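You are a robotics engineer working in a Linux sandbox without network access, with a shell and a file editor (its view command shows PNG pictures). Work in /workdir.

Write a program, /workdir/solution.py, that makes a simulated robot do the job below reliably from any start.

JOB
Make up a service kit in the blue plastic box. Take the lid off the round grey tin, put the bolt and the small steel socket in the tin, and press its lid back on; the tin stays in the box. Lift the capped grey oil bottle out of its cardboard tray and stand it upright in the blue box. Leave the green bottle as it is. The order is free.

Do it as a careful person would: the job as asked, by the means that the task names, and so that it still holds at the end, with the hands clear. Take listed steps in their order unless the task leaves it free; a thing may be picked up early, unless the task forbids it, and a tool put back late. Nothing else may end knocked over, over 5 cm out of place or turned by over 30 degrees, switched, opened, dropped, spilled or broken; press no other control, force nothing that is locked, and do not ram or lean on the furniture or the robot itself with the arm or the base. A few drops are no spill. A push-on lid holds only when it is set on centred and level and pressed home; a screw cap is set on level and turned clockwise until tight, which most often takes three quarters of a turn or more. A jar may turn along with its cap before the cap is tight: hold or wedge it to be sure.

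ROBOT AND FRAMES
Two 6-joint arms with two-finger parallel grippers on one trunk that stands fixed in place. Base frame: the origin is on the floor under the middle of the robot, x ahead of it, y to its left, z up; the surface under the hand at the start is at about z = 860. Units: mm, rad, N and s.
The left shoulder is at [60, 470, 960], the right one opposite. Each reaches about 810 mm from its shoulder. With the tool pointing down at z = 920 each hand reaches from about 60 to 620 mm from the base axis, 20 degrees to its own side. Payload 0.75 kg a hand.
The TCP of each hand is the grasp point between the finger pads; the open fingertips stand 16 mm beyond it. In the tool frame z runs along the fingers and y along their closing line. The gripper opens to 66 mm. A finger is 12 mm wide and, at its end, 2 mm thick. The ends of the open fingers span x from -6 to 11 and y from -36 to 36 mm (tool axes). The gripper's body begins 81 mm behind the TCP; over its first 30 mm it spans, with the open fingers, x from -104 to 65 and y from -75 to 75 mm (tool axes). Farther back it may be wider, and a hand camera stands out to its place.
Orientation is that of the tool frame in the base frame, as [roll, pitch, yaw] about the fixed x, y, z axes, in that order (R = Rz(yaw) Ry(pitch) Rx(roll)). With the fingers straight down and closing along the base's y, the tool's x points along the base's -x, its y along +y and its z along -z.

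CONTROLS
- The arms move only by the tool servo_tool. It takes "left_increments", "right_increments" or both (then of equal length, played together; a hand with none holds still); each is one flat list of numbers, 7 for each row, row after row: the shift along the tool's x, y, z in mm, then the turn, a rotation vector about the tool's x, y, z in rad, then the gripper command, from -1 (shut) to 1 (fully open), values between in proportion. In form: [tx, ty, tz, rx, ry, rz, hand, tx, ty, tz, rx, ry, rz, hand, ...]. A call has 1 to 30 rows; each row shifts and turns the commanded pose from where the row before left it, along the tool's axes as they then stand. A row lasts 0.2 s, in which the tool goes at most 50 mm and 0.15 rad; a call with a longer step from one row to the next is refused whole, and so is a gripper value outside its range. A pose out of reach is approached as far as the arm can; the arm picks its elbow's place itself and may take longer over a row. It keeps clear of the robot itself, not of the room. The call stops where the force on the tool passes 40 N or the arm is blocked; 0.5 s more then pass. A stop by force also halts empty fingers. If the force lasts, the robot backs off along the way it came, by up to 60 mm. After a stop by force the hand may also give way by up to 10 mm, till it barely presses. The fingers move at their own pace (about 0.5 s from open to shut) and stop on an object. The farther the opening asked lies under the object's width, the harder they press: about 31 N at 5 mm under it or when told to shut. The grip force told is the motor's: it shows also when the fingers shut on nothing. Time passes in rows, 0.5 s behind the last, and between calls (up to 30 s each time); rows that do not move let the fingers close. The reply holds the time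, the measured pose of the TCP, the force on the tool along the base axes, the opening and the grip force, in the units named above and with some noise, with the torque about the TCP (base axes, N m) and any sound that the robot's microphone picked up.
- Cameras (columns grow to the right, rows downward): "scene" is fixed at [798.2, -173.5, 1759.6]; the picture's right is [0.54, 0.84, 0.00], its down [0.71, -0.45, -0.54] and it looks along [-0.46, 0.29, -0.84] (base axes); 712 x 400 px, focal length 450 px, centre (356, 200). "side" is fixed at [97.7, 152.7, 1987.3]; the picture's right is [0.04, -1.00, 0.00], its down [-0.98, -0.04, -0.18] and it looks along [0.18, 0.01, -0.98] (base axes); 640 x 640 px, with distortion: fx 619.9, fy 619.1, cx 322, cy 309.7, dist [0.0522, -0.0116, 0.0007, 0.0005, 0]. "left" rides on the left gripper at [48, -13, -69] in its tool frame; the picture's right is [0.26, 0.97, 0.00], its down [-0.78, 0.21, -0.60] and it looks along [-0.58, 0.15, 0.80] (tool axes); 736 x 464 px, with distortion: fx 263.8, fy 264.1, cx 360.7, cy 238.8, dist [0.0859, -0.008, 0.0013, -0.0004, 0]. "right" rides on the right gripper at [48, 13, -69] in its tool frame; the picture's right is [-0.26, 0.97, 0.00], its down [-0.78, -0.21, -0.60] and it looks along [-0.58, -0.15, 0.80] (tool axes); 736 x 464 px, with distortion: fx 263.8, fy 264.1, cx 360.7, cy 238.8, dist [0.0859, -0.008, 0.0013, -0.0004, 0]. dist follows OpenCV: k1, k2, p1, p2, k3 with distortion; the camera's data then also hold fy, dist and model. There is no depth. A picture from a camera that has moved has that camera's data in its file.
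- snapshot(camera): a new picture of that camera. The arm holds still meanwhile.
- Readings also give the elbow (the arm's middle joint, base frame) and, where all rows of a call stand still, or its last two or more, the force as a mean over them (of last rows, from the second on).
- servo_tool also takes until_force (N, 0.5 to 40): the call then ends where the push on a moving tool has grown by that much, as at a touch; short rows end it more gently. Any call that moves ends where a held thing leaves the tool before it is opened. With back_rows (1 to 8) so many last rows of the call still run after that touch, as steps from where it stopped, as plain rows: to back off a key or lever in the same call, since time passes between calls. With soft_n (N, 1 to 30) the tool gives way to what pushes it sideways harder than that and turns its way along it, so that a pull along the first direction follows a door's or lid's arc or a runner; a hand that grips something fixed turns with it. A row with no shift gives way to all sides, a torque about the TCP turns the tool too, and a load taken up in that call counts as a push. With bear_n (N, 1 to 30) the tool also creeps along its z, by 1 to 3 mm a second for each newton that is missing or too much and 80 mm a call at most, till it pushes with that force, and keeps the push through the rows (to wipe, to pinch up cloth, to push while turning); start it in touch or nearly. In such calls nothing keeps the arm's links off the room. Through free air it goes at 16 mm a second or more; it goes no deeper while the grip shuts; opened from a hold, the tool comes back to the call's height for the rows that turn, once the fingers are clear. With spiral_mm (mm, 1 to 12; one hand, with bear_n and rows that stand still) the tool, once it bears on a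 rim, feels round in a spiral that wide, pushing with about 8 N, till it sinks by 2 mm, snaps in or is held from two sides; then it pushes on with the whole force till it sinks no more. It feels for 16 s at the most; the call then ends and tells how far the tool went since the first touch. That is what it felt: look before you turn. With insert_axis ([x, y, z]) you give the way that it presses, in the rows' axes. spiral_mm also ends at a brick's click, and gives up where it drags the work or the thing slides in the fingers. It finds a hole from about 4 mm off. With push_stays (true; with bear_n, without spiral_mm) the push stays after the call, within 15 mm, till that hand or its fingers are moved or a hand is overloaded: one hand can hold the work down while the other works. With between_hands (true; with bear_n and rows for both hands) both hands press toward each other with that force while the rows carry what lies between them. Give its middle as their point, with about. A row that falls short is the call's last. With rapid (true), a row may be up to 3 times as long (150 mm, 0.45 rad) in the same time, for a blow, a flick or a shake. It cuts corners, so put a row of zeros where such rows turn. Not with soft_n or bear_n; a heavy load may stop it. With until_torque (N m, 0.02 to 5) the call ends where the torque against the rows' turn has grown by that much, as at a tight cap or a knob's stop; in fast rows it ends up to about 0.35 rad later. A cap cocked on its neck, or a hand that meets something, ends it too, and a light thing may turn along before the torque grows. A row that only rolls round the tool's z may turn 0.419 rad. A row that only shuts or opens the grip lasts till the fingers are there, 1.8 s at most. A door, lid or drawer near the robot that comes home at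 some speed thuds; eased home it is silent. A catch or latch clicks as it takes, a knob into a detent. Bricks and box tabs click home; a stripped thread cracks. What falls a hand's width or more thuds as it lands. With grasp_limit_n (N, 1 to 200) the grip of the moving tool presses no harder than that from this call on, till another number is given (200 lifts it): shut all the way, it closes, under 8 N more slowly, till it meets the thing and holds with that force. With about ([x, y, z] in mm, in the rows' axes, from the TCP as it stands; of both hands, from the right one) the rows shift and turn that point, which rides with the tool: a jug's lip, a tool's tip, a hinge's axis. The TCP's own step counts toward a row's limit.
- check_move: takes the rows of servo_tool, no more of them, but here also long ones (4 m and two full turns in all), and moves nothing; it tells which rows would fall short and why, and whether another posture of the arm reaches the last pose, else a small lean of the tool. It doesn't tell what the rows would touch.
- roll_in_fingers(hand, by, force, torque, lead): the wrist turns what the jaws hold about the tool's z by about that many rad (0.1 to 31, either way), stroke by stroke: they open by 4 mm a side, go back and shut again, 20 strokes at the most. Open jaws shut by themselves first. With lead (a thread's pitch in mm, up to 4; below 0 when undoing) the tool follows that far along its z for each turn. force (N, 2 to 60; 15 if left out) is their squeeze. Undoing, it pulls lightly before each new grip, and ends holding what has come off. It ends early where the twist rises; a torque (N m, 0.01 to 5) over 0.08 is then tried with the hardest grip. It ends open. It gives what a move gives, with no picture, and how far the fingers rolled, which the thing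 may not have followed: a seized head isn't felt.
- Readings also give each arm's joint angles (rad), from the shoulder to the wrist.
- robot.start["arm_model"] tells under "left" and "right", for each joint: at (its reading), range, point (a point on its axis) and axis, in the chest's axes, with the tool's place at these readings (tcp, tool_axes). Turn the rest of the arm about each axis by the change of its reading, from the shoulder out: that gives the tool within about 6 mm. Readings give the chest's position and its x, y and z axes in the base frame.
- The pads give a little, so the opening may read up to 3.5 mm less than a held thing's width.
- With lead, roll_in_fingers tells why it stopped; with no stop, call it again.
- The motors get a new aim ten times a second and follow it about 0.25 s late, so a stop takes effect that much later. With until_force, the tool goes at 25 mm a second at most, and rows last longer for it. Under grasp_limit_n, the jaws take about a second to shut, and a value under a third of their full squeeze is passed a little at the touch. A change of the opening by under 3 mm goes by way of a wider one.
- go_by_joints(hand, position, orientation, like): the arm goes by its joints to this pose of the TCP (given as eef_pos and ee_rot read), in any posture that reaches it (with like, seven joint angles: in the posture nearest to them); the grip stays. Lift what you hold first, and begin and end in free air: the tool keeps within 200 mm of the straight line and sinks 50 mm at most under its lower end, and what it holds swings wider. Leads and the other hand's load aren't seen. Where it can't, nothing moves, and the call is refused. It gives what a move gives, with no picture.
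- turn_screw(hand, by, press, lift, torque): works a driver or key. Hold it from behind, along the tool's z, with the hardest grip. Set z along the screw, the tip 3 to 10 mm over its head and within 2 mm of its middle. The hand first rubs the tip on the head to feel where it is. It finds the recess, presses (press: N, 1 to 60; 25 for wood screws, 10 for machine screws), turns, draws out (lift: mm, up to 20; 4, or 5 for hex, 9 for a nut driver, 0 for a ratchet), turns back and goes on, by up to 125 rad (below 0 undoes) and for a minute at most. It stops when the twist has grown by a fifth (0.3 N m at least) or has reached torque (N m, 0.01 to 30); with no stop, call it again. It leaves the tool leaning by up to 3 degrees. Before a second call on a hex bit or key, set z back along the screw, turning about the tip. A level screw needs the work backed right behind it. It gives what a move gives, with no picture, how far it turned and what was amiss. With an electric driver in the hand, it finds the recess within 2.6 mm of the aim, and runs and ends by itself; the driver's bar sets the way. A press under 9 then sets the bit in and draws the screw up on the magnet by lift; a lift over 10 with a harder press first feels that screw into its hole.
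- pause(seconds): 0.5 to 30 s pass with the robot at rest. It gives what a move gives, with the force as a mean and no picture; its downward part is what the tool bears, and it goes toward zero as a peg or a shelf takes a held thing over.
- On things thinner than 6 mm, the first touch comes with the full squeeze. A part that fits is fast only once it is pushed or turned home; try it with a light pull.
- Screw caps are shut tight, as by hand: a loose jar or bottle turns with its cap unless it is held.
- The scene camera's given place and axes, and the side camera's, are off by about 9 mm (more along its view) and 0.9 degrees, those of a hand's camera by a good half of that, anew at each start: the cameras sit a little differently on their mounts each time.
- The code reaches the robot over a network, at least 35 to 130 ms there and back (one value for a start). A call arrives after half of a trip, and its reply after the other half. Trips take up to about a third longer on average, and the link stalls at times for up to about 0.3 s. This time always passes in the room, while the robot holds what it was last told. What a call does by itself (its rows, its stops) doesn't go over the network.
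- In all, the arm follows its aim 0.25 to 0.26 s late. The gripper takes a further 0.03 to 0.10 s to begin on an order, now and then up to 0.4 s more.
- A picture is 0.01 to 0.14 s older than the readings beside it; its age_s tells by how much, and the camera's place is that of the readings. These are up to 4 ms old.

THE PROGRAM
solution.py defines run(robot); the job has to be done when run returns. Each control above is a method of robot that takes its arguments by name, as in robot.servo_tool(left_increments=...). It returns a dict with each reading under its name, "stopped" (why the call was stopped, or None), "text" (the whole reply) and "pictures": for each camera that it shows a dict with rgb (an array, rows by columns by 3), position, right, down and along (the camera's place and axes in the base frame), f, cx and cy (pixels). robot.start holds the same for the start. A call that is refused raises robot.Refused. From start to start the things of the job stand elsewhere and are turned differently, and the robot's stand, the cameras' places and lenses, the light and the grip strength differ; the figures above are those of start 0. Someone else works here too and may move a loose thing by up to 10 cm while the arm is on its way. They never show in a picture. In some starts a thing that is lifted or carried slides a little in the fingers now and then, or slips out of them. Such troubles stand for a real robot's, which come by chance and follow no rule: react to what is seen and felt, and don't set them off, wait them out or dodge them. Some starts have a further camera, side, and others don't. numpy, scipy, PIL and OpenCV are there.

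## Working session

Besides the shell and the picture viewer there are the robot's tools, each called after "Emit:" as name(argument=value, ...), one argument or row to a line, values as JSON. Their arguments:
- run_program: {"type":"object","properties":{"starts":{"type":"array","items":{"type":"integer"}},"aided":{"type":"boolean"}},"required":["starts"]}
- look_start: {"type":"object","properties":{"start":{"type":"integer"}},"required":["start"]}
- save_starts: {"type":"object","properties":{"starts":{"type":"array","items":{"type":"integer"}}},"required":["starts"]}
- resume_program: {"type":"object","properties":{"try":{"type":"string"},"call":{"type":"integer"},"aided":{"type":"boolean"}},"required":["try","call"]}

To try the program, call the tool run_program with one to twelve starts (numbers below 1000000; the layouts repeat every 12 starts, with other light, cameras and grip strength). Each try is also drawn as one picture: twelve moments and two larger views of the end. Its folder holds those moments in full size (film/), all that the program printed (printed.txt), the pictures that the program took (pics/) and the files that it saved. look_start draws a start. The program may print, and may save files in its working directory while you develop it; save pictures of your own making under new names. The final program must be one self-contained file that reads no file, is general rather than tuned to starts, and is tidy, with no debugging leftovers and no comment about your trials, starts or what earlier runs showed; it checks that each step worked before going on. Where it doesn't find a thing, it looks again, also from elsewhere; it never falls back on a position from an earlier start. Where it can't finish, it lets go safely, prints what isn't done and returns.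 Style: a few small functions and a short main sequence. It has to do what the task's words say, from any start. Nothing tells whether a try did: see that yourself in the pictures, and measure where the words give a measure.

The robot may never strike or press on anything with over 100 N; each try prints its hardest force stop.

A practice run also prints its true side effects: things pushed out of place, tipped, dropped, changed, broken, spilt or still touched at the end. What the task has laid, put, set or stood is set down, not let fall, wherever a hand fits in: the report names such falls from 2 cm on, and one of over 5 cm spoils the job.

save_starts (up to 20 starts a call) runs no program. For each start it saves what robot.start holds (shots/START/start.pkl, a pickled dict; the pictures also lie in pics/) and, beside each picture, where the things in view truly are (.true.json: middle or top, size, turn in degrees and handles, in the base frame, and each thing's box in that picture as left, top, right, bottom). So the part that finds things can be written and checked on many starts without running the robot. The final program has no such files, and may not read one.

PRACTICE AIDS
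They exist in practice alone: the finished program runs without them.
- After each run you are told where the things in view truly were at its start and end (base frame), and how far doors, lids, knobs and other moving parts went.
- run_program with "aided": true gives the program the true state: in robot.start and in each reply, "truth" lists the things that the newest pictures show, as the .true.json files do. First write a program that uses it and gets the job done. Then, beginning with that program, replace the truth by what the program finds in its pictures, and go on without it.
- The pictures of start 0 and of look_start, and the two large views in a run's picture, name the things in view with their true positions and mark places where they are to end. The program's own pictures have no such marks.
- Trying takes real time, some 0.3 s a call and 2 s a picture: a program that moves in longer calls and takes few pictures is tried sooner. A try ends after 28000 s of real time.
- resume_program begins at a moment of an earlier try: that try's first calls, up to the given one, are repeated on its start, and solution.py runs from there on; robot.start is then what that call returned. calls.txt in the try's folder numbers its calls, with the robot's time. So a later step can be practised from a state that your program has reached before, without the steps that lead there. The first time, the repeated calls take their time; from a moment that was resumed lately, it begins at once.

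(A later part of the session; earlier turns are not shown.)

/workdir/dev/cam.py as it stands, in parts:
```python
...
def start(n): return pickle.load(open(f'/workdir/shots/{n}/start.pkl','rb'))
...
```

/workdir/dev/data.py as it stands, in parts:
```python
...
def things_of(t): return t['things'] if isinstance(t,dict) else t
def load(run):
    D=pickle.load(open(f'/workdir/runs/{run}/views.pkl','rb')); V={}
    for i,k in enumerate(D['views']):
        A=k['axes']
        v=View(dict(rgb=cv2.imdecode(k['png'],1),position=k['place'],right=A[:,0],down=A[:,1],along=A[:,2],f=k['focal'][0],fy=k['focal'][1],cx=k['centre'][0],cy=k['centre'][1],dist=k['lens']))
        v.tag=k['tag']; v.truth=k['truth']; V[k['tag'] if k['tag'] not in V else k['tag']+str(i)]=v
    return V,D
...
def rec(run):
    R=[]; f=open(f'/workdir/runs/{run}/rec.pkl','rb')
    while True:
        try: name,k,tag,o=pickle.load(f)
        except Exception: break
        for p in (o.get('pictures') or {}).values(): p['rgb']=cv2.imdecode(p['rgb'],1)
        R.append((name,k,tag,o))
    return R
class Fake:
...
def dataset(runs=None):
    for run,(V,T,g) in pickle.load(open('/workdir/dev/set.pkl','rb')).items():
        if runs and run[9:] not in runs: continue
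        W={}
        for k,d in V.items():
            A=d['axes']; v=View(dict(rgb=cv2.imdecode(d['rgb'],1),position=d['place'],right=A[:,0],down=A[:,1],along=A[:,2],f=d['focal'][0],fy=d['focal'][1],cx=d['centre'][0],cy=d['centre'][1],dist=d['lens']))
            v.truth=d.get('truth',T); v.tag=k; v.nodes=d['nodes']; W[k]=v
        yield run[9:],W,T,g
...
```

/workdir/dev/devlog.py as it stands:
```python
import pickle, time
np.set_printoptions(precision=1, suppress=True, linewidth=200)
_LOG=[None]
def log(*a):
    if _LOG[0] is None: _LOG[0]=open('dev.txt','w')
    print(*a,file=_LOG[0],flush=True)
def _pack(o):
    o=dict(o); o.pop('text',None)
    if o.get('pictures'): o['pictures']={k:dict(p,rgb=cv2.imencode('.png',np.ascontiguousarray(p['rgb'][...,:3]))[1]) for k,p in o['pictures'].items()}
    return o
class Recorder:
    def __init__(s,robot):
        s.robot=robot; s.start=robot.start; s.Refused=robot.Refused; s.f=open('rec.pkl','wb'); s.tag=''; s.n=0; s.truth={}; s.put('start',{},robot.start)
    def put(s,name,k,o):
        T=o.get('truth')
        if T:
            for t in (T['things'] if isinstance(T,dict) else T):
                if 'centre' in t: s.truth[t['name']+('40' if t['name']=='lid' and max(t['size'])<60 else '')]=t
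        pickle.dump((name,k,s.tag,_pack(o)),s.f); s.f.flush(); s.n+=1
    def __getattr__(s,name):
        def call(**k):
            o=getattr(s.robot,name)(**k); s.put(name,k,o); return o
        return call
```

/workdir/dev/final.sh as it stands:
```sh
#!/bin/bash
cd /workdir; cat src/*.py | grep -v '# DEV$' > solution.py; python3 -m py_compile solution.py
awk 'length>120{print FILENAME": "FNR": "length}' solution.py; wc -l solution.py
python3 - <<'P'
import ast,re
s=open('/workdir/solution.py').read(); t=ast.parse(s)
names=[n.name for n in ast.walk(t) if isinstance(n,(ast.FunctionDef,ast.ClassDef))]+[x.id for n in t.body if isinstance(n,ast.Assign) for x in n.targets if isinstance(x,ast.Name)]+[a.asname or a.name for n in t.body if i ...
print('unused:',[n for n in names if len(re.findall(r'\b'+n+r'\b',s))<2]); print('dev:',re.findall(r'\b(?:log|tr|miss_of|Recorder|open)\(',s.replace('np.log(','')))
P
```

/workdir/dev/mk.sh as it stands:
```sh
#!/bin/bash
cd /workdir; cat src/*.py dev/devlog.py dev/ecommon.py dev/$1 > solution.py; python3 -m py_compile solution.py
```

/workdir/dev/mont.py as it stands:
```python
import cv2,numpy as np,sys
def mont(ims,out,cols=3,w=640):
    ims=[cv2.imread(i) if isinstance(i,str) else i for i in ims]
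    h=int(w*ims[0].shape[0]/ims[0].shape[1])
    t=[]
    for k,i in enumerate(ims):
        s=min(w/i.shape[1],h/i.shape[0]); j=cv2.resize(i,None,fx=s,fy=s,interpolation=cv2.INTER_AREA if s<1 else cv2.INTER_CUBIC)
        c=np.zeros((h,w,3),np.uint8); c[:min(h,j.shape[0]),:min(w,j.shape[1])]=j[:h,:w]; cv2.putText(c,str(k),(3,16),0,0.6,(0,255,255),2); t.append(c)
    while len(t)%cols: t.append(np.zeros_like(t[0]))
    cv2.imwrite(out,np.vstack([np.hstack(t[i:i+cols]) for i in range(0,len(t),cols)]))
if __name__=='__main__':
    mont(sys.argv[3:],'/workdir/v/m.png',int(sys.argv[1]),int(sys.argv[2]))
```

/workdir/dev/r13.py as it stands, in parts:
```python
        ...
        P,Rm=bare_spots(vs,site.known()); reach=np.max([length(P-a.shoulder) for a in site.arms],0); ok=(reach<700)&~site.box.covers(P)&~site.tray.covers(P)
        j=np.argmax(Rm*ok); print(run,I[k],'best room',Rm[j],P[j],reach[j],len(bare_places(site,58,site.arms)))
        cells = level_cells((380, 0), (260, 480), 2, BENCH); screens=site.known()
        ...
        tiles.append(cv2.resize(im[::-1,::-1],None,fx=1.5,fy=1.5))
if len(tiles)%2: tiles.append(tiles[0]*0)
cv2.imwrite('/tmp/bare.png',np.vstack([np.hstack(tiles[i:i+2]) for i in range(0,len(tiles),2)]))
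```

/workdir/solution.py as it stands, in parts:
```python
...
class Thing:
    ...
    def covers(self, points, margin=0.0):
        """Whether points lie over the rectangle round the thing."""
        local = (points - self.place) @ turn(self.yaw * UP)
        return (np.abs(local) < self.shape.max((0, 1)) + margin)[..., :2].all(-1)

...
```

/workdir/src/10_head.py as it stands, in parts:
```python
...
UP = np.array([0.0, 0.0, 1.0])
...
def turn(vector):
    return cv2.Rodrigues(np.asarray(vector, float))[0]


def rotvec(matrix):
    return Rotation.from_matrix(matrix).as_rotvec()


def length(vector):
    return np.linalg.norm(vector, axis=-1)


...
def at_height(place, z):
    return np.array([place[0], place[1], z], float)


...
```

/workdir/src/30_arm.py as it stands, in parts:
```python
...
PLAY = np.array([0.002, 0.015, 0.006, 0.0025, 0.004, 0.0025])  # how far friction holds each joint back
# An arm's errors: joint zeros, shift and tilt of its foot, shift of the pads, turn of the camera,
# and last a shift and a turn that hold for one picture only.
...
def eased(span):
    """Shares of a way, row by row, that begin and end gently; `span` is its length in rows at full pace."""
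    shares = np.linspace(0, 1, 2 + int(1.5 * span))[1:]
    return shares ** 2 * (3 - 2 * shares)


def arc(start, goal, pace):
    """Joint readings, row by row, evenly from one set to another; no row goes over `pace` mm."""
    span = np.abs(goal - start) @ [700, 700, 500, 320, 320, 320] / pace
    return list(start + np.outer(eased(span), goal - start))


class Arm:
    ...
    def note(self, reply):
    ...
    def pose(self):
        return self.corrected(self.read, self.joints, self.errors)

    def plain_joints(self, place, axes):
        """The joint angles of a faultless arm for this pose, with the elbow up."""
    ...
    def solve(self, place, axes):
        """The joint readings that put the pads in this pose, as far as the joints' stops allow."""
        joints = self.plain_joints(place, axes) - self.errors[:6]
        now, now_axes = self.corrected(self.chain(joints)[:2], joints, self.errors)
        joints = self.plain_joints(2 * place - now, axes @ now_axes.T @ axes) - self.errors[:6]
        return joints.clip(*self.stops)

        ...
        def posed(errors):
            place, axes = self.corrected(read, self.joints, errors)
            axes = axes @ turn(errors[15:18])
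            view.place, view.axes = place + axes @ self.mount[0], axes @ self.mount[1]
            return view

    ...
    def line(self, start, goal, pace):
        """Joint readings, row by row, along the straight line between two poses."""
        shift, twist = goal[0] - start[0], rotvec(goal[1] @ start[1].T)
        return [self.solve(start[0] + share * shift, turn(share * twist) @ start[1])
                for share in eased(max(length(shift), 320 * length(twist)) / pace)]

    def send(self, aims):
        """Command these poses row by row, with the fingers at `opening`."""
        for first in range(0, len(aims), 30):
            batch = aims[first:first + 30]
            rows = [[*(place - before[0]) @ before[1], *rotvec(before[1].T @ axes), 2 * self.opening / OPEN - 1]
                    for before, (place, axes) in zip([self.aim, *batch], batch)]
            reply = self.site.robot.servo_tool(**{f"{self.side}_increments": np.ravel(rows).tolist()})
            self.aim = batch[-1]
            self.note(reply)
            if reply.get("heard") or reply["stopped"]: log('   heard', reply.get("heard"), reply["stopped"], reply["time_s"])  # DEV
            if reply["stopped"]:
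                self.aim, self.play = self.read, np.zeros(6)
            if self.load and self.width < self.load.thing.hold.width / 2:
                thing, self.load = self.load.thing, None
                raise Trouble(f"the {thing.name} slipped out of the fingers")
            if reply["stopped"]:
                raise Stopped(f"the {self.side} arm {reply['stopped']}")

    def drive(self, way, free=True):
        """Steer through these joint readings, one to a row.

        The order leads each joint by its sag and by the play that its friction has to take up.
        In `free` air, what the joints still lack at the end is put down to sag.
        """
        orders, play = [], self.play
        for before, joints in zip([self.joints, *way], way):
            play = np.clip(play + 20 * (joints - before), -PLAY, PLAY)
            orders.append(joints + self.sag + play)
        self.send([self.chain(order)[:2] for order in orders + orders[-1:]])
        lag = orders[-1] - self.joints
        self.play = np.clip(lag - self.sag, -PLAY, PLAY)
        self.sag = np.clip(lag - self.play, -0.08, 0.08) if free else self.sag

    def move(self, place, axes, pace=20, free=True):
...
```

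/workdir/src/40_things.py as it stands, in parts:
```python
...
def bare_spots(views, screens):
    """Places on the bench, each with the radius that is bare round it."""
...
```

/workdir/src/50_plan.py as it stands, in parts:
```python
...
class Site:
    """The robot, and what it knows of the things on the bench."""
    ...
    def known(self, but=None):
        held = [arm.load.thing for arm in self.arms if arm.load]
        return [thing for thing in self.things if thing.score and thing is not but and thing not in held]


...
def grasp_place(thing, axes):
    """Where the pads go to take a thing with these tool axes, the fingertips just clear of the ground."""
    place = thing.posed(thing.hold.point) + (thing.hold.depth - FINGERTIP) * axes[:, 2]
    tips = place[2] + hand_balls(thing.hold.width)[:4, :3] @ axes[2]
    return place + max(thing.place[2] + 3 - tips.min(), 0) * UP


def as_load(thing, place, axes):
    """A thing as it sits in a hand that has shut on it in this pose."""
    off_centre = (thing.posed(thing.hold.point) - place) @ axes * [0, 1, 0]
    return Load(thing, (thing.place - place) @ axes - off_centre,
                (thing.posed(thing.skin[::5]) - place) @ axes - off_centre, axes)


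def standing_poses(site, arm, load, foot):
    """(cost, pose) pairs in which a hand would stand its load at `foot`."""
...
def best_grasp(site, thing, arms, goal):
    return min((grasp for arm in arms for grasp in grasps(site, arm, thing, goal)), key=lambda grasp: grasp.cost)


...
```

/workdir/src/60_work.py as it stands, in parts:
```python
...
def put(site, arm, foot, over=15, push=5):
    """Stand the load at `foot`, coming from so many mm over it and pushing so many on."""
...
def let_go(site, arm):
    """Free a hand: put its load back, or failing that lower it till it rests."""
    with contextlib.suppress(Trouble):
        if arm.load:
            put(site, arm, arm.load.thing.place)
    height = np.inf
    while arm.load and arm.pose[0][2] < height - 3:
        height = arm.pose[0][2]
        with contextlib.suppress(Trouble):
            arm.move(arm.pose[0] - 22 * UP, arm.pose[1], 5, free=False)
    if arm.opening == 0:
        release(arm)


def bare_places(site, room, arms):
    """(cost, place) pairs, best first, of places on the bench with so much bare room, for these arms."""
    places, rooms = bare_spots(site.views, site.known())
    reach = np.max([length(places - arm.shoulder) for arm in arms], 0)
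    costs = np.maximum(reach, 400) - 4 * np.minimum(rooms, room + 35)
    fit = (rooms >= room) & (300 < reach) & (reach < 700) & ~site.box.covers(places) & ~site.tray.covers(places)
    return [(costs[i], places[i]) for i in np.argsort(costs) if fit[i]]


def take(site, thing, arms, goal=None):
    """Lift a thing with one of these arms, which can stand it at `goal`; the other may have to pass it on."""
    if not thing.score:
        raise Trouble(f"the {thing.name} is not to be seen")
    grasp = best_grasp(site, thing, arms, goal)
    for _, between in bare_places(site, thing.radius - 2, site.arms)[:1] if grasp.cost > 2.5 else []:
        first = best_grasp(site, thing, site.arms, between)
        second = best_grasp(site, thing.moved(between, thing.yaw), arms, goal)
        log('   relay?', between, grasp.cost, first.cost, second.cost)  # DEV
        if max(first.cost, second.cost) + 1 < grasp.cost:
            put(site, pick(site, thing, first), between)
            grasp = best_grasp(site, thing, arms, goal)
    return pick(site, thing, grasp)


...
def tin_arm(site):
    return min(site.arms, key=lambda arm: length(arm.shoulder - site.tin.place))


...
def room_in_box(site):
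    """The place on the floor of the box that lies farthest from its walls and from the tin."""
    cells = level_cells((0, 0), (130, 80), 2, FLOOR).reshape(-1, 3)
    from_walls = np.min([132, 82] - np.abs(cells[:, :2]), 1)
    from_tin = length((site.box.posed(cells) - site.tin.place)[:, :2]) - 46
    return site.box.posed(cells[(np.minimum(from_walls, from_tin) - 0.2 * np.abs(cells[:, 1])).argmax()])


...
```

View /tmp/bare.png

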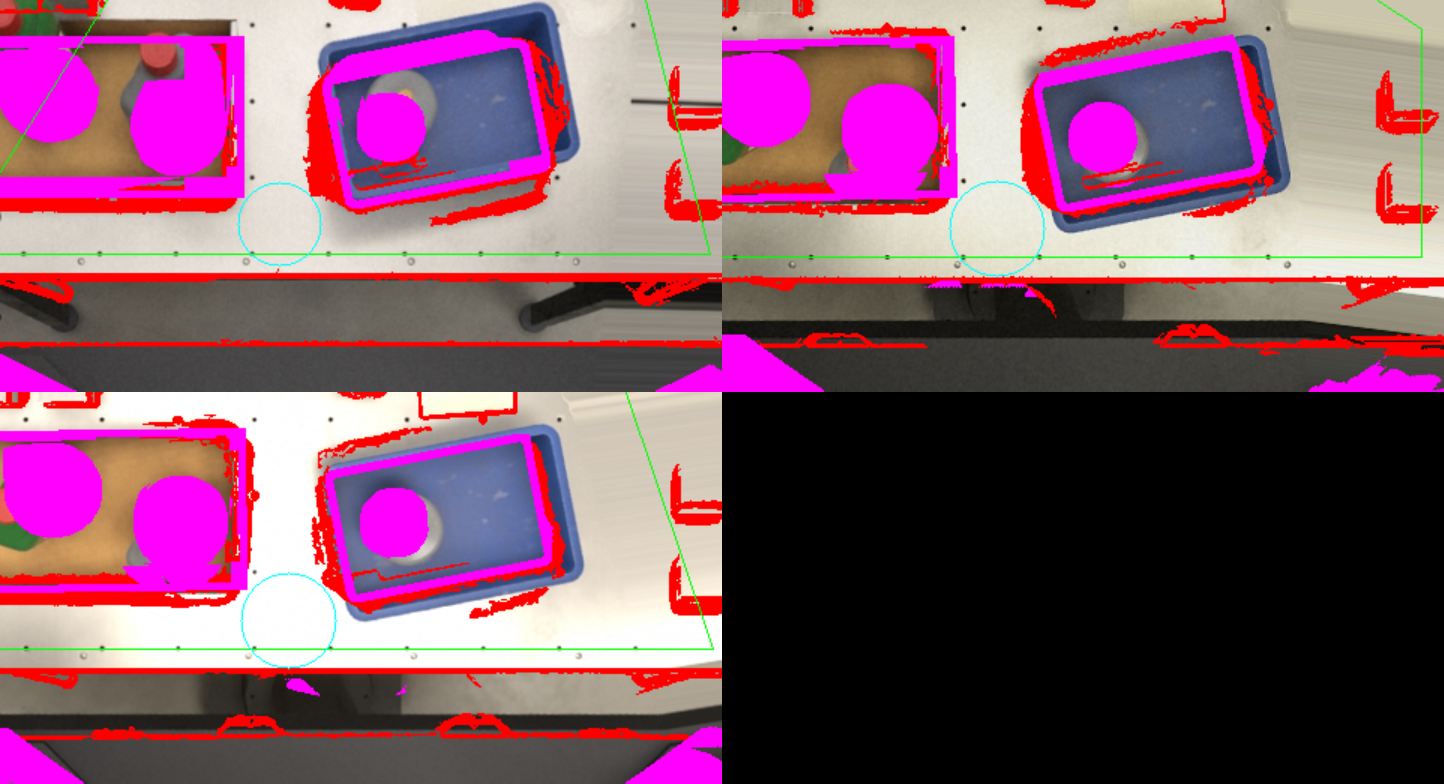

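```bash
cd /workdir && cat > dev/r14.py <<'P'
exec(open('/workdir/dev/data.py').read())
np.set_printoptions(precision=2)
R=rec('031_start4003'); F=Fake(R[0][3]); site=Site(F); a=site.arms[1]; aim=a.read
print([t['size'] for t in things_of(R[0][3]['truth']) if 'bottle' in t['name'] and 'size' in t])
for i,(n,k,tag,o) in enumerate(R[1:],1):
    if n=='servo_tool' and 'left_increments' in k:
        p,A=aim
        for r in np.reshape(k['left_increments'],(-1,7)): p=p+A@r[:3]; A=A@turn(r[3:6])
        a.note(o); aim=(p,A)
        if 752<o['time_s']<815:
            q=a.plain_joints(p,A)
            print(i,len(k['left_increments'])//7,'%.0f'%o['time_s'],'q',a.joints,'aim',q,'lag',(p-a.read[0]).round(0),np.degrees(rotvec(A@a.read[1].T)).round(0),'F',a.force.round(0),'STOP' if o['stopped'] else '')
        if o['stopped']: aim=a.read
P
python3 dev/r14.py
```

```text
[[117.0, 58.0, 223.0], [117.0, 58.0, 223.0]]
284 14 752 q [ 0.54 -0.2   2.27  0.05 -0.53 -0.07] aim [ 0.55 -0.23  2.25  0.08 -0.54 -0.09] lag [-5. -1. 27.] [-2. -3.  0.] F [  4.   0. -17.] 
286 7 758 q [ 0.54 -0.27  2.17  0.09 -0.36 -0.1 ] aim [ 0.55 -0.3   2.14  0.1  -0.36 -0.12] lag [-6.  1. 27.] [-1. -3. -0.] F [  3.  -2. -17.] 
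287 30 764 q [ 0.6  -0.14  1.97  0.03 -0.29 -0.05] aim [ 0.61 -0.14  1.95  0.03 -0.3  -0.06] lag [-1. -5. 10.] [-1. -1. -0.] F [-13.   9. -10.] 
288 30 771 q [ 0.74  0.18  1.52 -0.11 -0.17  0.08] aim [ 0.75  0.18  1.5  -0.09 -0.18  0.06] lag [-2. -2. 12.] [-1. -1. -0.] F [-14.  14. -10.] 
289 30 778 q [ 0.89  0.53  1.03 -0.26 -0.04  0.23] aim [ 0.9   0.52  1.01 -0.09 -0.04  0.06] lag [-4. -2. 13.] [-1. -1. -0.] F [-10.  27.  -9.] 
290 30 784 q [ 1.    0.77  0.7  -0.3   0.05  0.27] aim [ 1.    0.76  0.68 -0.16  0.05  0.13] lag [-4. -0. 14.] [-1. -1. -0.] F [-2. 34. -5.] 
291 15 788 q [ 1.01  0.8   0.65 -0.3   0.08  0.26] aim [ 1.02  0.79  0.63 -0.21  0.06  0.18] lag [-5. -0. 14.] [-2. -1. -0.] F [-2. 28. -3.] 
292 8 789 q [ 1.01  0.81  0.74 -0.32 -0.01  0.3 ] aim [ 1.01  0.79  0.84  0.29 -0.15 -0.3 ] lag [ 4.  8. -5.] [-3. -2.  2.] F [  2. -34.  -9.] 
294 9 790 q [ 1.01  0.81  0.74 -0.33 -0.01  0.31] aim [ 1.01  0.76  0.97  0.3  -0.25 -0.32] lag [  7.  20. -30.] [-2. -2.  5.] F [  2. -31.  -9.] 
295 8 791 q [ 1.01  0.81  0.74 -0.33 -0.01  0.31] aim [ 1.    0.74  0.88 -0.23 -0.13  0.21] lag [-3. 13.  9.] [-2. -2. -1.] F [  4. -32. -10.] 
296 8 792 q [ 1.01  0.82  0.73 -0.36 -0.    0.34] aim [ 0.98  0.72  0.87 -0.24 -0.13  0.21] lag [ 1. 22. 25.] [-4. -3. -0.] F [  3. -22. -13.] 
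297 9 794 q [ 1.    0.79  0.7   0.03  0.02 -0.05] aim [ 0.97  0.7   0.87 -0.28 -0.13  0.26] lag [ 4. 22. 12.] [-3. -2. -0.] F [ 20. -29.   2.] 
299 30 799 q [ 1.    0.78  0.7   0.08  0.03 -0.1 ] aim [ 0.91  0.54  0.99 -0.07 -0.11  0.05] lag [26. 80. 62.] [-4. -3.  5.] F [-10.   8. -13.] 
300 30 800 q [ 0.99  0.78  0.72  0.14  0.03 -0.16] aim [ 0.75  0.19  1.49 -0.03 -0.26  0.01] lag [ 34. 212.  83.] [-5. -4. 14.] F [-12.   9.  -4.] STOP
301 3 805 q [ 0.98  0.78  0.77  0.17 -0.01 -0.19] aim [ 0.97  0.73  0.74  0.    0.   -0.02] lag [-1. 15. 58.] [-4. -3.  1.] F [-2.  1. -1.] STOP
302 8 806 q [ 0.96  0.79  0.86  0.17 -0.07 -0.19] aim [ 0.95  0.72  0.92 -0.35 -0.16  0.33] lag [-12.   7.  36.] [-4. -3. -3.] F [-23.  19.  -8.] STOP
303 8 807 q [ 0.93  0.78  0.93 -0.11 -0.14  0.11] aim [ 0.93  0.74  1.   -0.05 -0.22  0.04] lag [-1. 11. 15.] [-2. -3.  1.] F [-11.  23.  -5.] STOP
304 8 809 q [ 0.92  0.75  1.03 -0.16 -0.28  0.18] aim [ 0.9   0.74  1.05 -0.16 -0.28  0.16] lag [7. 8. 1.] [ 1. -1.  1.] F [ 14. -23.   4.] 
305 4 811 q [ 0.92  0.75  1.04 -0.15 -0.28  0.16] aim [ 0.9   0.74  1.05 -0.16 -0.28  0.16] lag [5. 6. 3.] [ 0. -1.  1.] F [ 11. -15.   2.] 
306 8 813 q [ 0.89  0.52  1.42 -0.18 -0.49  0.2 ] aim [ 0.88  0.49  1.43 -0.19 -0.5   0.2 ] lag [ 0.  8. 15.] [-1. -1.  0.] F [ 15. -19.  -3.] 
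```

```bash
cd /workdir && cp -r src dev/src_v2 && python3 - <<'P'
def edit(p,*pairs):
    s=open(p).read()
    for old,new in pairs:
        assert s.count(old)==1,old; s=s.replace(old,new)
    open(p,'w').write(s)
edit('src/30_arm.py',
('''def arc(start, goal, pace):''','''def glide(start, goal, pace):
    """Poses, row by row, along the straight line between two; no row goes over `pace` mm."""
    shift, twist = goal[0] - start[0], rotvec(goal[1] @ start[1].T)
    return [(start[0] + share * shift, turn(share * twist) @ start[1])
            for share in eased(max(length(shift), 320 * length(twist)) / pace)]


def arc(start, goal, pace):'''),
('''        shift, twist = goal[0] - start[0], rotvec(goal[1] @ start[1].T)
        return [self.solve(start[0] + share * shift, turn(share * twist) @ start[1])
                for share in eased(max(length(shift), 320 * length(twist)) / pace)]
''','''        return [self.solve(*pose) for pose in glide(start, goal, pace)]
'''),
('''        for first in range(0, len(aims), 30):''','''        aims = glide(self.aim, aims[0], 42) + aims[1:]
        for first in range(0, len(aims), 30):'''),
('''        In `free` air, what the joints still lack at the end is put down to sag.
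''','''        In `free` air, what the joints still lack at the end is put down to sag, unless it is far
        too much: a straight wrist can reach the same pose by other angles.
'''),
('''        self.sag = np.clip(lag - self.play, -0.08, 0.08) if free else self.sag
''','''        if free and np.abs(lag).max() < 0.08:
            self.sag = lag - self.play
'''))
edit('src/60_work.py',
('''    with contextlib.suppress(Trouble):
        if arm.load:
            put(site, arm, arm.load.thing.place)
    height = np.inf
    while arm.load and arm.pose[0][2] < height - 3:
        height = arm.pose[0][2]
''','''    with contextlib.suppress(Trouble, site.robot.Refused):
        if arm.load:
            put(site, arm, arm.load.thing.place)
    heights = [np.inf, np.inf]
    while arm.load and arm.pose[0][2] < heights[-2] - 3:
        heights.append(arm.pose[0][2])
'''),
('''    places, rooms = bare_spots(site.views, site.known())
''','''    places, bare = bare_spots(site.views, site.known())
    others = cKDTree(np.vstack([thing.posed(thing.skin)[:, :2] for thing in site.known()]))
    rooms = np.minimum(1.2 * bare, others.query(places[:, :2])[0])  # shadows make the bench look less bare
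'''),
('''np.minimum(rooms, room + 35)''','''np.minimum(rooms, room + 45)'''),
('''bare_places(site, thing.radius - 2, site.arms)''','''bare_places(site, thing.radius, site.arms)'''))
edit('dev/r13.py',("len(bare_places(site,58,site.arms)))","len(bare_places(site,60,site.arms)),[(round(c),p,(np.maximum(max(length(p-a.shoulder) for a in site.arms),400)-c)/4) for c,p in bare_places(site,60,site.arms)[:1]],'lid',bare_places(site,55,[tin_arm(site)])[0][1]); continue"),
("if len(tiles)%2:","sys.exit()\nif len(tiles)%2:"))
P
python3 dev/r13.py 031_start4003 018_start103 016_start7 027_start3001
python3 - <<'P'
import re,glob,numpy as np
S=[]
for f in glob.glob('/workdir/runs/01[6-8]*/dev.txt')+glob.glob('/workdir/runs/027*/dev.txt'):
    for l in open(f):
        if 'settle' in l: S.append([float(x) for x in re.findall(r'\[([^\]]*)\]',l)[2].split()])
S=np.abs(S); print(len(S),np.percentile(S,[50,99,100],axis=0))
P
```

```text
031_start4003 267 best room 56.639209034025185 [342. 108. 860.] 650.9685322655774 15 [(369, array([330.,  84., 860.]), np.float64(63.769585226814826))] lid [ 354. -330.  860.]
018_start103 187 best room 64.4980619863884 [336. 114. 860.] 653.5136035309441 37 [(354, array([336., 114., 860.]), np.float64(74.92136954834984))] lid [ 348. -312.  860.]
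016_start7 189 best room 64.0 [336.  96. 860.] 637.7620716223254 39 [(339, array([336.,  96., 860.]), np.float64(74.64292837781949))] lid [ 354. -336.  860.]
027_start3001 262 best room 62.80127387243033 [288.  54. 860.] 579.9690077926579 169 [(247, array([282.,   0., 860.]), np.float64(70.69048039295568))] lid [ 402. -360.  860.]
1524 [[ 2.2    6.9    4.7    6.3    4.6    4.1  ]
 [11.5   36.1   18.277 80.    17.931 77.054]
 [17.6   46.6   23.1   80.    27.3   80.   ]]
```

```bash
cd /workdir && cat > dev/r15.py <<'P'
import re,glob,numpy as np
for f in sorted(glob.glob('/workdir/runs/01[6-8]*/dev.txt')+glob.glob('/workdir/runs/027*/dev.txt')):
    ph=None; out={}
    for l in open(f):
        if l.startswith('PICK') or l.startswith('PUT'): ph=re.sub(r'\s+',' ',l.strip())[:44]
        if 'settle' in l:
            m=re.findall(r'\[([^\]]*)\]',l); s=np.abs([float(x) for x in m[2].split()]); out.setdefault(ph,[]).append((s[3],np.linalg.norm([float(x) for x in m[0].split()])))
    for ph,v in out.items():
        if max(x[0] for x in v)>45: print(f.split('/')[-2],ph,'n',len(v),'rollsag',max(x[0] for x in v),'last miss %.1f'%v[-1][1])
P
python3 dev/r15.py
cat > dev/r16.py <<'P'
exec(open('/workdir/dev/data.py').read())
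for r,V,T,g in dataset():
    S=pickle.load(open(f'/workdir/shots/{int(r)%12}/start.pkl','rb')); site=Site(Fake(S))
    NAMES={'box':'parts box','tray':'spare cardboard tray','oil bottle':'slideway oil bottle','green bottle':'coolant bottle','tin':'bolt tin','lid':'lid'}
    for t in site.things[:6]:
        tt=T[NAMES[t.name]]; t.place=at_height(tt['centre'],t.place[2]); t.yaw=np.radians(tt['yaw']+90*(t.name=='tray')); t.score=1
    goal=room_in_box(site); cost,arm,axes=best_grasp(site,site.oil,site.arms,goal); p=grasp_place(site.oil,axes)
    c,(q,A)=min(standing_poses(site,arm,as_load(site.oil,p,axes),goal),key=lambda x:x[0])
    print(int(r)%12,arm.side,'%.2f lean %.0f'%(cost,np.degrees(np.arccos(-axes[2,2]))),'j4 pick',[round(arm.solve(x,axes)[4],2) for x in (p-40*axes[:,2],p,p+50*UP)],'put',[round(arm.solve(x,A)[4],2) for x in (q+90*UP,q+32*UP,q)],'elbow %.2f'%arm.solve(q,A)[2])
P
python3 dev/r16.py | sed 's/np.float64//g'
```

```text
017_start32 PICK oil bottle left [-29. 57.3 0. ] n 8 rollsag 46.1 last miss 0.8
018_start101 PICK oil bottle left [-34.3 63. 0. ] n 7 rollsag 80.0 last miss 1.3
018_start102 PICK oil bottle left [-30.1 57.3 0. ] n 7 rollsag 48.4 last miss 0.6
018_start103 PUT oil bottle [ 483.8 -142.9 864. ] [ 484.2 n 3 rollsag 52.3 last miss 0.4
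018_start104 PICK oil bottle left [-28.3 57.3 0. ] n 13 rollsag 53.4 last miss 1.3
018_start106 PICK oil bottle left [-31.8 63. 0. ] n 10 rollsag 80.0 last miss 0.9
018_start110 PICK oil bottle left [-30. 63. 0.] n 5 rollsag 80.0 last miss 1.3
018_start111 PICK oil bottle left [-36. 63. 0.] n 4 rollsag 80.0 last miss 1.1
018_start111 PICK oil bottle left [-36.1 63. 0. ] n 6 rollsag 54.5 last miss 0.7
018_start48 PICK oil bottle left [-33.1 57.3 0. ] n 4 rollsag 48.3 last miss 0.8
027_start1202 PICK oil bottle left [-29.7 63. 0. ] n 4 rollsag 80.0 last miss 1.0
027_start3010 PICK oil bottle left [-31.1 63. 0. ] n 9 rollsag 80.0 last miss 1.0
0 left 1.00 lean 57 j4 pick [(0.39), (0.31), (0.48)] put [(0.76), (0.56), (0.45)] elbow 1.36
1 left 1.00 lean 57 j4 pick [(0.38), (0.32), (0.48)] put [(0.76), (0.56), (0.45)] elbow 1.36
2 left 1.33 lean 63 j4 pick [(0.21), (0.15), (0.32)] put [(0.67), (0.46), (0.36)] elbow 1.24
3 left 1.34 lean 63 j4 pick [(0.22), (0.15), (0.32)] put [(0.67), (0.46), (0.36)] elbow 1.24
4 left 1.35 lean 57 j4 pick [(0.59), (0.52), (0.64)] put [(0.76), (0.56), (0.45)] elbow 1.36
5 left 1.21 lean 63 j4 pick [(0.26), (0.16), (0.34)] put [(0.66), (0.45), (0.35)] elbow 1.26
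6 left 1.01 lean 57 j4 pick [(0.39), (0.31), (0.48)] put [(0.79), (0.58), (0.47)] elbow 1.30
7 left 5.68 lean 92 j4 pick [(-0.73), (-0.71), (-0.52)] put [(0.13), (-0.08), (-0.17)] elbow 0.89
8 left 1.00 lean 57 j4 pick [(0.45), (0.34), (0.51)] put [(0.76), (0.56), (0.45)] elbow 1.36
9 left 1.38 lean 57 j4 pick [(0.63), (0.53), (0.65)] put [(0.76), (0.56), (0.45)] elbow 1.36
10 left 1.18 lean 63 j4 pick [(0.21), (0.17), (0.33)] put [(0.65), (0.45), (0.34)] elbow 1.28
11 left 1.00 lean 57 j4 pick [(0.38), (0.32), (0.49)] put [(0.76), (0.56), (0.45)] elbow 1.36
```

```bash
cd /workdir && python3 - <<'P'
def edit(p,*pairs):
    s=open(p).read()
    for old,new in pairs:
        assert s.count(old)==1,old; s=s.replace(old,new)
    open(p,'w').write(s)
edit('src/30_arm.py',
('''is put down to sag, unless it is far
        too much: a straight wrist can reach the same pose by other angles.
''','''is put down to sag.
'''),
('''        if free and np.abs(lag).max() < 0.08:
            self.sag = lag - self.play
''','''        self.sag = np.clip(lag - self.play, -SAG, SAG) if free else self.sag
'''),
('''# An arm's errors:''','''SAG = np.array([0.025, 0.055, 0.035, 0.08, 0.04, 0.08])  # the most that each is taken to give way beyond that
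# An arm's errors:'''))
P
cat > dev/norelay.py <<'P'
_bp=bare_places
def bare_places(site,room,arms): return [] if room>57 else _bp(site,room,arms)
def open_tin(site): pass
def fill_tin(site,part): pass
def close_tin(site): pass
_persist=persist
def persist(site,step,*t): return True if step is not move_bottle else _persist(site,step,*t)
P
bash dev/mk.sh norelay.py; diff <(cat dev/src_v2/*.py) <(cat src/*.py) | grep -c '^[<>]'
```

```text
31
```

Emit:
run_program(
  starts=[4003],
  aided=true,
)

```text
start 4003: the program ran to its end; ended at 369 s after 122 calls; force stops 8, the hardest at 40 N; side effects: slideway oil bottle was let fall 5 cm into its place; picture: runs/032_start4003/film.png
truly, at the start (base frame, mm): bolt tin middle [459.0, -44.0, 899.0], turned 101.0 degrees; bolt middle [279.0, 56.0, 869.0], turned 101.0 degrees; socket middle [275.0, 145.0, 874.0], turned -90.0 degrees; slideway oil bottle middle [463.0, 242.0, 974.0], turned -44.0 degrees; box top [470.0, -103.0, 864.0], turned 101.0 degrees; coolant bottle middle [505.0, 410.0, 974.0], turned 163.0 degrees; lid middle [463.0, 242.0, 1078.0], turned -44.0 degrees; lid middle [459.0, -44.0, 942.0], turned 101.0 degrees; lid middle [505.0, 410.0, 1078.0], turned 163.0 degrees; parts box middle [470.0, -103.0, 897.0], turned 101.0 degrees; spare cardboard tray middle [480.0, 390.0, 886.0], turned 0.0 degrees; aluminium block middle [647.0, 385.0, 908.0], turned -90.0 degrees
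truly, at the end (base frame, mm): bolt tin middle [451.0, -25.0, 899.0], turned 102.0 degrees; bolt middle [279.0, 56.0, 869.0], turned 101.0 degrees; socket middle [275.0, 145.0, 874.0], turned -90.0 degrees; slideway oil bottle middle [479.0, -160.0, 975.0], turned -110.0 degrees; box top [470.0, -103.0, 864.0], turned 101.0 degrees; coolant bottle middle [505.0, 410.0, 974.0], turned 163.0 degrees; lid middle [505.0, 410.0, 1078.0], turned 163.0 degrees; tarnished aluminium block middle [380.0, -450.0, 870.0], turned -90.0 degrees; spare cardboard tray middle [480.0, 390.0, 886.0], turned 0.0 degrees; lid middle [479.0, -160.0, 1079.0], turned -110.0 degrees; aluminium block middle [500.0, -450.0, 870.0], turned -90.0 degrees
truly, parts that move: bench scale tare button slides from 0 (shut) to 2 (open) mm: -0 at the start, -0 to -0 on the way, -0 at the end; degreaser bottle trigger turns from 0 (shut) to 20 (open) degrees: -0 at the start, -0 to -0 on the way, -0 at the end
Trouble: the left arm stopped in row 3 (left hand): the force on the tool passed its limit at 40 N (the readings are from after the stop); the commanded pose is now the measured one.
The kit is made up.
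```

```bash
cd /workdir && bash dev/final.sh; r=$(ls -d runs/*_start4003 | tail -1); echo $r; sed 's/green bottle \[[^]]*\] t[0-9]* y[-0-9.]*//; s/np.float64//g; s/  */ /g; s/(left hand): the force.*one//' $r/dev.txt | sed -n '/PICK/,$p' | grep -v "see \| cap \| lid \[\|chose\|found lid" | cut -c1-170 | head -50
```

```text
1231 solution.py
unused: []
dev: []
runs/032_start4003
PICK oil bottle left [-28.7 91.7 0. ]
 confirm oil bottle [-0.5 0.5 0. ] 0.0 0.56 err [0.9 0.7]
 settle [-0.8 -0.1 -1.8] [ 0.3 0.3 -0.3] [ 1.4 -1.8 -2.3 2.1 -3.8 -10.5]
 confirm oil bottle [2.1 0.2 5.5] 0.0 0.28 err [2.9 0.9]
 settle [1.8 0.5 2.3] [-0.2 -0. -0. ] [ -3.4 -1.8 -10.8 -6.3 3.2 0.9]
 settle [-1.2 -0.6 0.6] [-0.3 -0.2 -0.1] [ -3.4 -1.8 -10.8 -6. 3.2 0.9]
 settle [-1. -0.3 -1.1] [ 0.1 0. -0.1] [-3. -3.2 -7.9 -8. 2. 0.9]
 settle [-0.5 0.2 -2.3] [ 0.4 0.4 -0.1] [ -3. -3.2 -3.9 -10. 2. 0.9]
 settle [-0.3 0.4 0. ] [-0.3 0.1 0.1] [-3. -3.2 -2.9 -5.9 2. 0.9]
 settle [ 0.7 -0. 2.6] [-0. -0.5 0.3] [-0.5 -1.5 -7. 3.7 2. -7.1]
 settle [-0.5 -0.7 1.5] [ 0.1 -0.4 -0.4] [-0.5 -1.5 -7.9 -0.2 -1.4 -7.1]
 settle [-0.7 -0.4 -1.6] [ 0.1 0.5 -0.2] [ -1.7 -1.5 -7.9 -11. -1.4 -0.1]
 settle [ 0.3 0.8 -0.3] [-0.2 0.2 0.3] [-1.7 -2.9 -5.8 -6.3 -0.1 -0.1]
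 gripped 35.0 [-0.5 -0.6 0.2]
 lifted 35.0 [ 1. 0.3 37.7]
PUT oil bottle [ 488. -157.4 864. ] [ 488.1 -157.4 1079.4]
 heard None stopped in row 5  164.8
 heard None stopped in row 3  172.5
TROUBLE the left arm stopped in row 3 
 TRUTH hand None oil bottle [ 487.1 -158.2 984. ] t2 y-70.0
PUT oil bottle [473.1 245.7 869.5] [ 473.1 245.7 1084.9]
 heard None stopped in row 9  181.4
 heard None stopped in row 5  186.2
 heard None stopped in row 6  187.8
 heard None stopped in row 5  189.2
 heard pop stopped in row 6  190.8
 heard None stopped in row 5  192.2
 heard snap None 194.4
 cost 0.8338898500190026
PICK oil bottle right [38.9 45.8 0. ]
 confirm oil bottle [ 2. -0.5 0. ] 0.0 0.51 err [0.9 0.7]
 settle [ 1. -4.4 4.3] [-0.1 -0.7 -0.3] [ 4.6 -15.1 8.8 -10.9 -12.1 8.7]
 settle [-0.6 -0.3 -0.5] [-0.3 0.3 0. ] [ 4.6 -15.1 8.8 -12. -12.1 8.7]
 confirm oil bottle [ 0.8 0.9 -0. ] 0.0 0.92 err [1.7 1.7]
 settle [ 1.3 2.1 -3.4] [-0.5 0.1 0.1] [ 6.8 -2.4 1. -17.3 -12.1 8.7]
 settle [-1.4 -0.6 -0.9] [-0.3 0.2 0.1] [ 7.6 -2.4 1. -19.5 -12.1 8.7]
 settle [-0.4 -0.6 -0.2] [ 0.3 0.2 -0.1] [ 8.2 -4.3 3.5 -16.5 -12.1 8.7]
 settle [ 0.4 -1.3 0.5] [-0.2 -0.1 0. ] [ 7.2 -4.3 2.6 -16.5 -12.1 8.7]
 gripped 37.2 [ 0.4 2.1 -0. ]
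 lifted 37.2 [ 1.3 1.5 41.4]
PUT oil bottle [ 487.7 -157.4 864. ] [ 488.2 -157.1 1078.5]
 settle [ 0.8 -0.2 0. ] [-0.3 -0.2 -0.1] [ 7.2 -30.3 6.5 -21.3 -14. 14.9]
 TRUTH hand [ 487.3 -156.9 1098.1] oil bottle [ 485.1 -158.2 993. ] t1 y-110.0
 down [0.6 2.4 2.1] [ 1.1 -1.9 0. ] [11. 7.5 12.8] 37.2
 TRUTH hand [ 488.7 -154.7 1080.5] oil bottle [ 486.1 -157.2 975. ] t0 y-110.0
 TRUTH hand [ 458.1 -175.6 1120. ]
 confirm oil bottle [-1.5 1. 0. ] 0.0 0.51 err [0.1 0.8]
 TRUTH hand [ 433.9 -200.7 1188.3]
 TRUTH hand None
```

```bash
cd /workdir && python3 - <<'P'
p='src/60_work.py'; s=open(p).read()
a=s.index('def bare_places'); b=s.index('def take(')
s=s[:a]+'''def bare_places(site, room, arms):
    """(cost, place) pairs, best first, of places on the bench with so much room, for these arms.

    Shadows look like clutter, so not all of that room has to look bare.
    """
    places, bare = bare_spots(site.views, site.known())
    gaps = cKDTree(np.vstack([thing.posed(thing.skin)[:, :2] for thing in site.known()])).query(places[:, :2])[0]
    reach = np.max([length(places - arm.shoulder) for arm in arms], 0)
    costs = np.maximum(reach, 400) - 4 * np.minimum(bare, gaps).clip(0, room + 35)
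    fit = (gaps >= room) & (bare >= 0.6 * room) & (300 < reach) & (reach < 700)
    fit &= ~site.box.covers(places) & ~site.tray.covers(places)
    return [(costs[i], places[i]) for i in np.argsort(costs) if fit[i]]


'''+s[b:]
open(p,'w').write(s)
P
python3 dev/r13.py 031_start4003 018_start103 016_start7 027_start3001 | sed 's/np.float64//; s/array//'; bash dev/final.sh; cp solution.py dev/final_v3.py; diff dev/final_v2.py solution.py
```

```text
031_start4003 267 best room 56.639209034025185 [342. 108. 860.] 650.9685322655774 81 [(412, ([330.,  84., 860.]), (53.14132102234569))] lid [ 360. -324.  860.]
018_start103 187 best room 64.4980619863884 [336. 114. 860.] 653.5136035309441 109 [(396, ([336., 114., 860.]), (64.4980619863884))] lid [ 348. -312.  860.]
016_start7 189 best room 64.0 [336.  96. 860.] 637.7620716223254 88 [(378, ([336.,  90., 860.]), (63.655321851358195))] lid [ 354. -336.  860.]
027_start3001 262 best room 62.80127387243033 [288.  54. 860.] 579.9690077926579 307 [(286, ([282.,   0., 860.]), (60.8276253029822))] lid [ 396. -336.  860.]
1234 solution.py
unused: []
dev: []
244a245
> SAG = np.array([0.025, 0.055, 0.035, 0.08, 0.04, 0.08])  # the most that each is taken to give way beyond that
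266a268,274
> def glide(start, goal, pace):
>     """Poses, row by row, along the straight line between two; no row goes over `pace` mm."""
>     shift, twist = goal[0] - start[0], rotvec(goal[1] @ start[1].T)
>     return [(start[0] + share * shift, turn(share * twist) @ start[1])
>             for share in eased(max(length(shift), 320 * length(twist)) / pace)]
> 
> 
397,399c405
<         shift, twist = goal[0] - start[0], rotvec(goal[1] @ start[1].T)
<         return [self.solve(start[0] + share * shift, turn(share * twist) @ start[1])
<                 for share in eased(max(length(shift), 320 * length(twist)) / pace)]
---
>         return [self.solve(*pose) for pose in glide(start, goal, pace)]
402a409
>         aims = glide(self.aim, aims[0], 42) + aims[1:]
431c438
<         self.sag = np.clip(lag - self.play, -0.08, 0.08) if free else self.sag
---
>         self.sag = np.clip(lag - self.play, -SAG, SAG) if free else self.sag
1078c1085
<     with contextlib.suppress(Trouble):
---
>     with contextlib.suppress(Trouble, site.robot.Refused):
1081,1083c1088,1090
<     height = np.inf
<     while arm.load and arm.pose[0][2] < height - 3:
<         height = arm.pose[0][2]
---
>     heights = [np.inf, np.inf]
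>     while arm.load and arm.pose[0][2] < heights[-2] - 3:
>         heights.append(arm.pose[0][2])
1091,1092c1098,1103
<     """(cost, place) pairs, best first, of places on the bench with so much bare room, for these arms."""
<     places, rooms = bare_spots(site.views, site.known())
---
>     """(cost, place) pairs, best first, of places on the bench with so much room, for these arms.
> 
>     Shadows look like clutter, so not all of that room has to look bare.
>     """
>     places, bare = bare_spots(site.views, site.known())
>     gaps = cKDTree(np.vstack([thing.posed(thing.skin)[:, :2] for thing in site.known()])).query(places[:, :2])[0]
1094,1095c1105,1107
<     costs = np.maximum(reach, 400) - 4 * np.minimum(rooms, room + 35)
<     fit = (rooms >= room) & (300 < reach) & (reach < 700) & ~site.box.covers(places) & ~site.tray.covers(places)
---
>     costs = np.maximum(reach, 400) - 4 * np.minimum(bare, gaps).clip(0, room + 35)
>     fit = (gaps >= room) & (bare >= 0.6 * room) & (300 < reach) & (reach < 700)
>     fit &= ~site.box.covers(places) & ~site.tray.covers(places)
1104c1116
<     for _, between in bare_places(site, thing.radius - 2, site.arms)[:1] if grasp.cost > 2.5 else []:
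---
>     for _, between in bare_places(site, thing.radius, site.arms)[:1] if grasp.cost > 2.5 else []:
```

Emit:
run_program(
  starts=[4003,4015,4027],
  aided=false,
)

```text
start 4003: the program ran to its end; ended at 594 s after 234 calls; force stops 0; side effects: none; picture: runs/033_start4003/film.png
truly, at the start (base frame, mm): bolt tin middle [459.0, -44.0, 899.0], turned 101.0 degrees; bolt middle [279.0, 56.0, 869.0], turned 101.0 degrees; socket middle [275.0, 145.0, 874.0], turned -90.0 degrees; slideway oil bottle middle [463.0, 242.0, 974.0], turned -44.0 degrees; box top [470.0, -103.0, 864.0], turned 101.0 degrees; coolant bottle middle [505.0, 410.0, 974.0], turned 163.0 degrees; lid middle [463.0, 242.0, 1078.0], turned -44.0 degrees; lid middle [459.0, -44.0, 942.0], turned 101.0 degrees; lid middle [505.0, 410.0, 1078.0], turned 163.0 degrees; parts box middle [470.0, -103.0, 897.0], turned 101.0 degrees; spare cardboard tray middle [480.0, 390.0, 886.0], turned 0.0 degrees; aluminium block middle [647.0, 385.0, 908.0], turned -90.0 degrees
truly, at the end (base frame, mm): bolt tin middle [457.0, -41.0, 899.0], turned 100.0 degrees; slideway oil bottle middle [483.0, -154.0, 975.0], turned -95.0 degrees; box top [470.0, -103.0, 864.0], turned 101.0 degrees; coolant bottle middle [505.0, 410.0, 974.0], turned 163.0 degrees; lid middle [505.0, 410.0, 1078.0], turned 163.0 degrees; tarnished aluminium block middle [380.0, -450.0, 870.0], turned -90.0 degrees; spare cardboard tray middle [480.0, 390.0, 886.0], turned 0.0 degrees; lid middle [483.0, -154.0, 1079.0], turned -95.0 degrees; aluminium block middle [500.0, -450.0, 870.0], turned -90.0 degrees
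truly, parts that move: degreaser bottle trigger turns from 0 (shut) to 20 (open) degrees: -0 at the start, -0 to -0 on the way, -0 at the end; bench scale tare button slides from 0 (shut) to 2 (open) mm: -0 at the start, -0 to -0 on the way, -0 at the end
The kit is made up.

start 4015: the program ran to its end; ended at 758 s after 277 calls; force stops 0; side effects: none; picture: runs/033_start4015/film.png
truly, at the start (base frame, mm): bolt tin middle [459.0, -44.0, 899.0], turned 101.0 degrees; bolt middle [279.0, 56.0, 869.0], turned 101.0 degrees; socket middle [275.0, 145.0, 874.0], turned -90.0 degrees; slideway oil bottle middle [463.0, 242.0, 974.0], turned -44.0 degrees; box top [470.0, -103.0, 864.0], turned 101.0 degrees; coolant bottle middle [505.0, 410.0, 974.0], turned 163.0 degrees; lid middle [463.0, 242.0, 1078.0], turned -44.0 degrees; lid middle [459.0, -44.0, 942.0], turned 101.0 degrees; parts box middle [470.0, -103.0, 897.0], turned 101.0 degrees; lid middle [505.0, 410.0, 1078.0], turned 163.0 degrees; spare cardboard tray middle [480.0, 390.0, 886.0], turned 0.0 degrees; tarnished aluminium block middle [380.0, -450.0, 870.0], turned -90.0 degrees
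truly, at the end (base frame, mm): bolt tin middle [457.0, -44.0, 899.0], turned 101.0 degrees; slideway oil bottle middle [479.0, -150.0, 975.0], turned -96.0 degrees; box top [470.0, -103.0, 864.0], turned 101.0 degrees; coolant bottle middle [505.0, 410.0, 974.0], turned 163.0 degrees; lid middle [505.0, 410.0, 1078.0], turned 163.0 degrees; tarnished aluminium block middle [380.0, -450.0, 870.0], turned -90.0 degrees; lid middle [479.0, -150.0, 1079.0], turned -96.0 degrees; spare cardboard tray middle [480.0, 390.0, 886.0], turned 0.0 degrees; aluminium block middle [500.0, -450.0, 870.0], turned -90.0 degrees
truly, parts that move: degreaser bottle trigger turns from 0 (shut) to 20 (open) degrees: -0 at the start, -0 to -0 on the way, -0 at the end; bench scale tare button slides from 0 (shut) to 2 (open) mm: -0 at the start, -0 to -0 on the way, -0 at the end
Trouble: the bolt is not where it should be.
The kit is made up.

start 4027: the program ran to its end; ended at 745 s after 293 calls; force stops 0; side effects: none; picture: runs/033_start4027/film.png
truly, at the start (base frame, mm): bolt tin middle [459.0, -44.0, 899.0], turned 101.0 degrees; bolt middle [279.0, 56.0, 869.0], turned 101.0 degrees; socket middle [275.0, 145.0, 874.0], turned -90.0 degrees; slideway oil bottle middle [463.0, 242.0, 974.0], turned -44.0 degrees; box top [470.0, -103.0, 864.0], turned 101.0 degrees; coolant bottle middle [505.0, 410.0, 974.0], turned 163.0 degrees; lid middle [463.0, 242.0, 1078.0], turned -44.0 degrees; lid middle [459.0, -44.0, 942.0], turned 101.0 degrees; parts box middle [470.0, -103.0, 897.0], turned 101.0 degrees; lid middle [505.0, 410.0, 1078.0], turned 163.0 degrees; spare cardboard tray middle [480.0, 390.0, 886.0], turned 0.0 degrees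; aluminium block middle [647.0, 385.0, 908.0], turned -90.0 degrees
truly, at the end (base frame, mm): bolt tin middle [456.0, -39.0, 899.0], turned 100.0 degrees; slideway oil bottle middle [479.0, -151.0, 975.0], turned -96.0 degrees; box top [470.0, -103.0, 864.0], turned 101.0 degrees; coolant bottle middle [505.0, 410.0, 974.0], turned 163.0 degrees; lid middle [505.0, 410.0, 1078.0], turned 163.0 degrees; tarnished aluminium block middle [380.0, -450.0, 870.0], turned -90.0 degrees; spare cardboard tray middle [480.0, 390.0, 886.0], turned 0.0 degrees; aluminium block middle [500.0, -450.0, 870.0], turned -90.0 degrees; lid middle [479.0, -151.0, 1079.0], turned -96.0 degrees
truly, parts that move: degreaser bottle trigger turns from 0 (shut) to 20 (open) degrees: -0 at the start, -0 to -0 on the way, -0 at the end; bench scale tare button slides from 0 (shut) to 2 (open) mm: -0 at the start, -0 to -0 on the way, -0 at the end
Trouble: the bolt is not where it should be.
The kit is made up.
```

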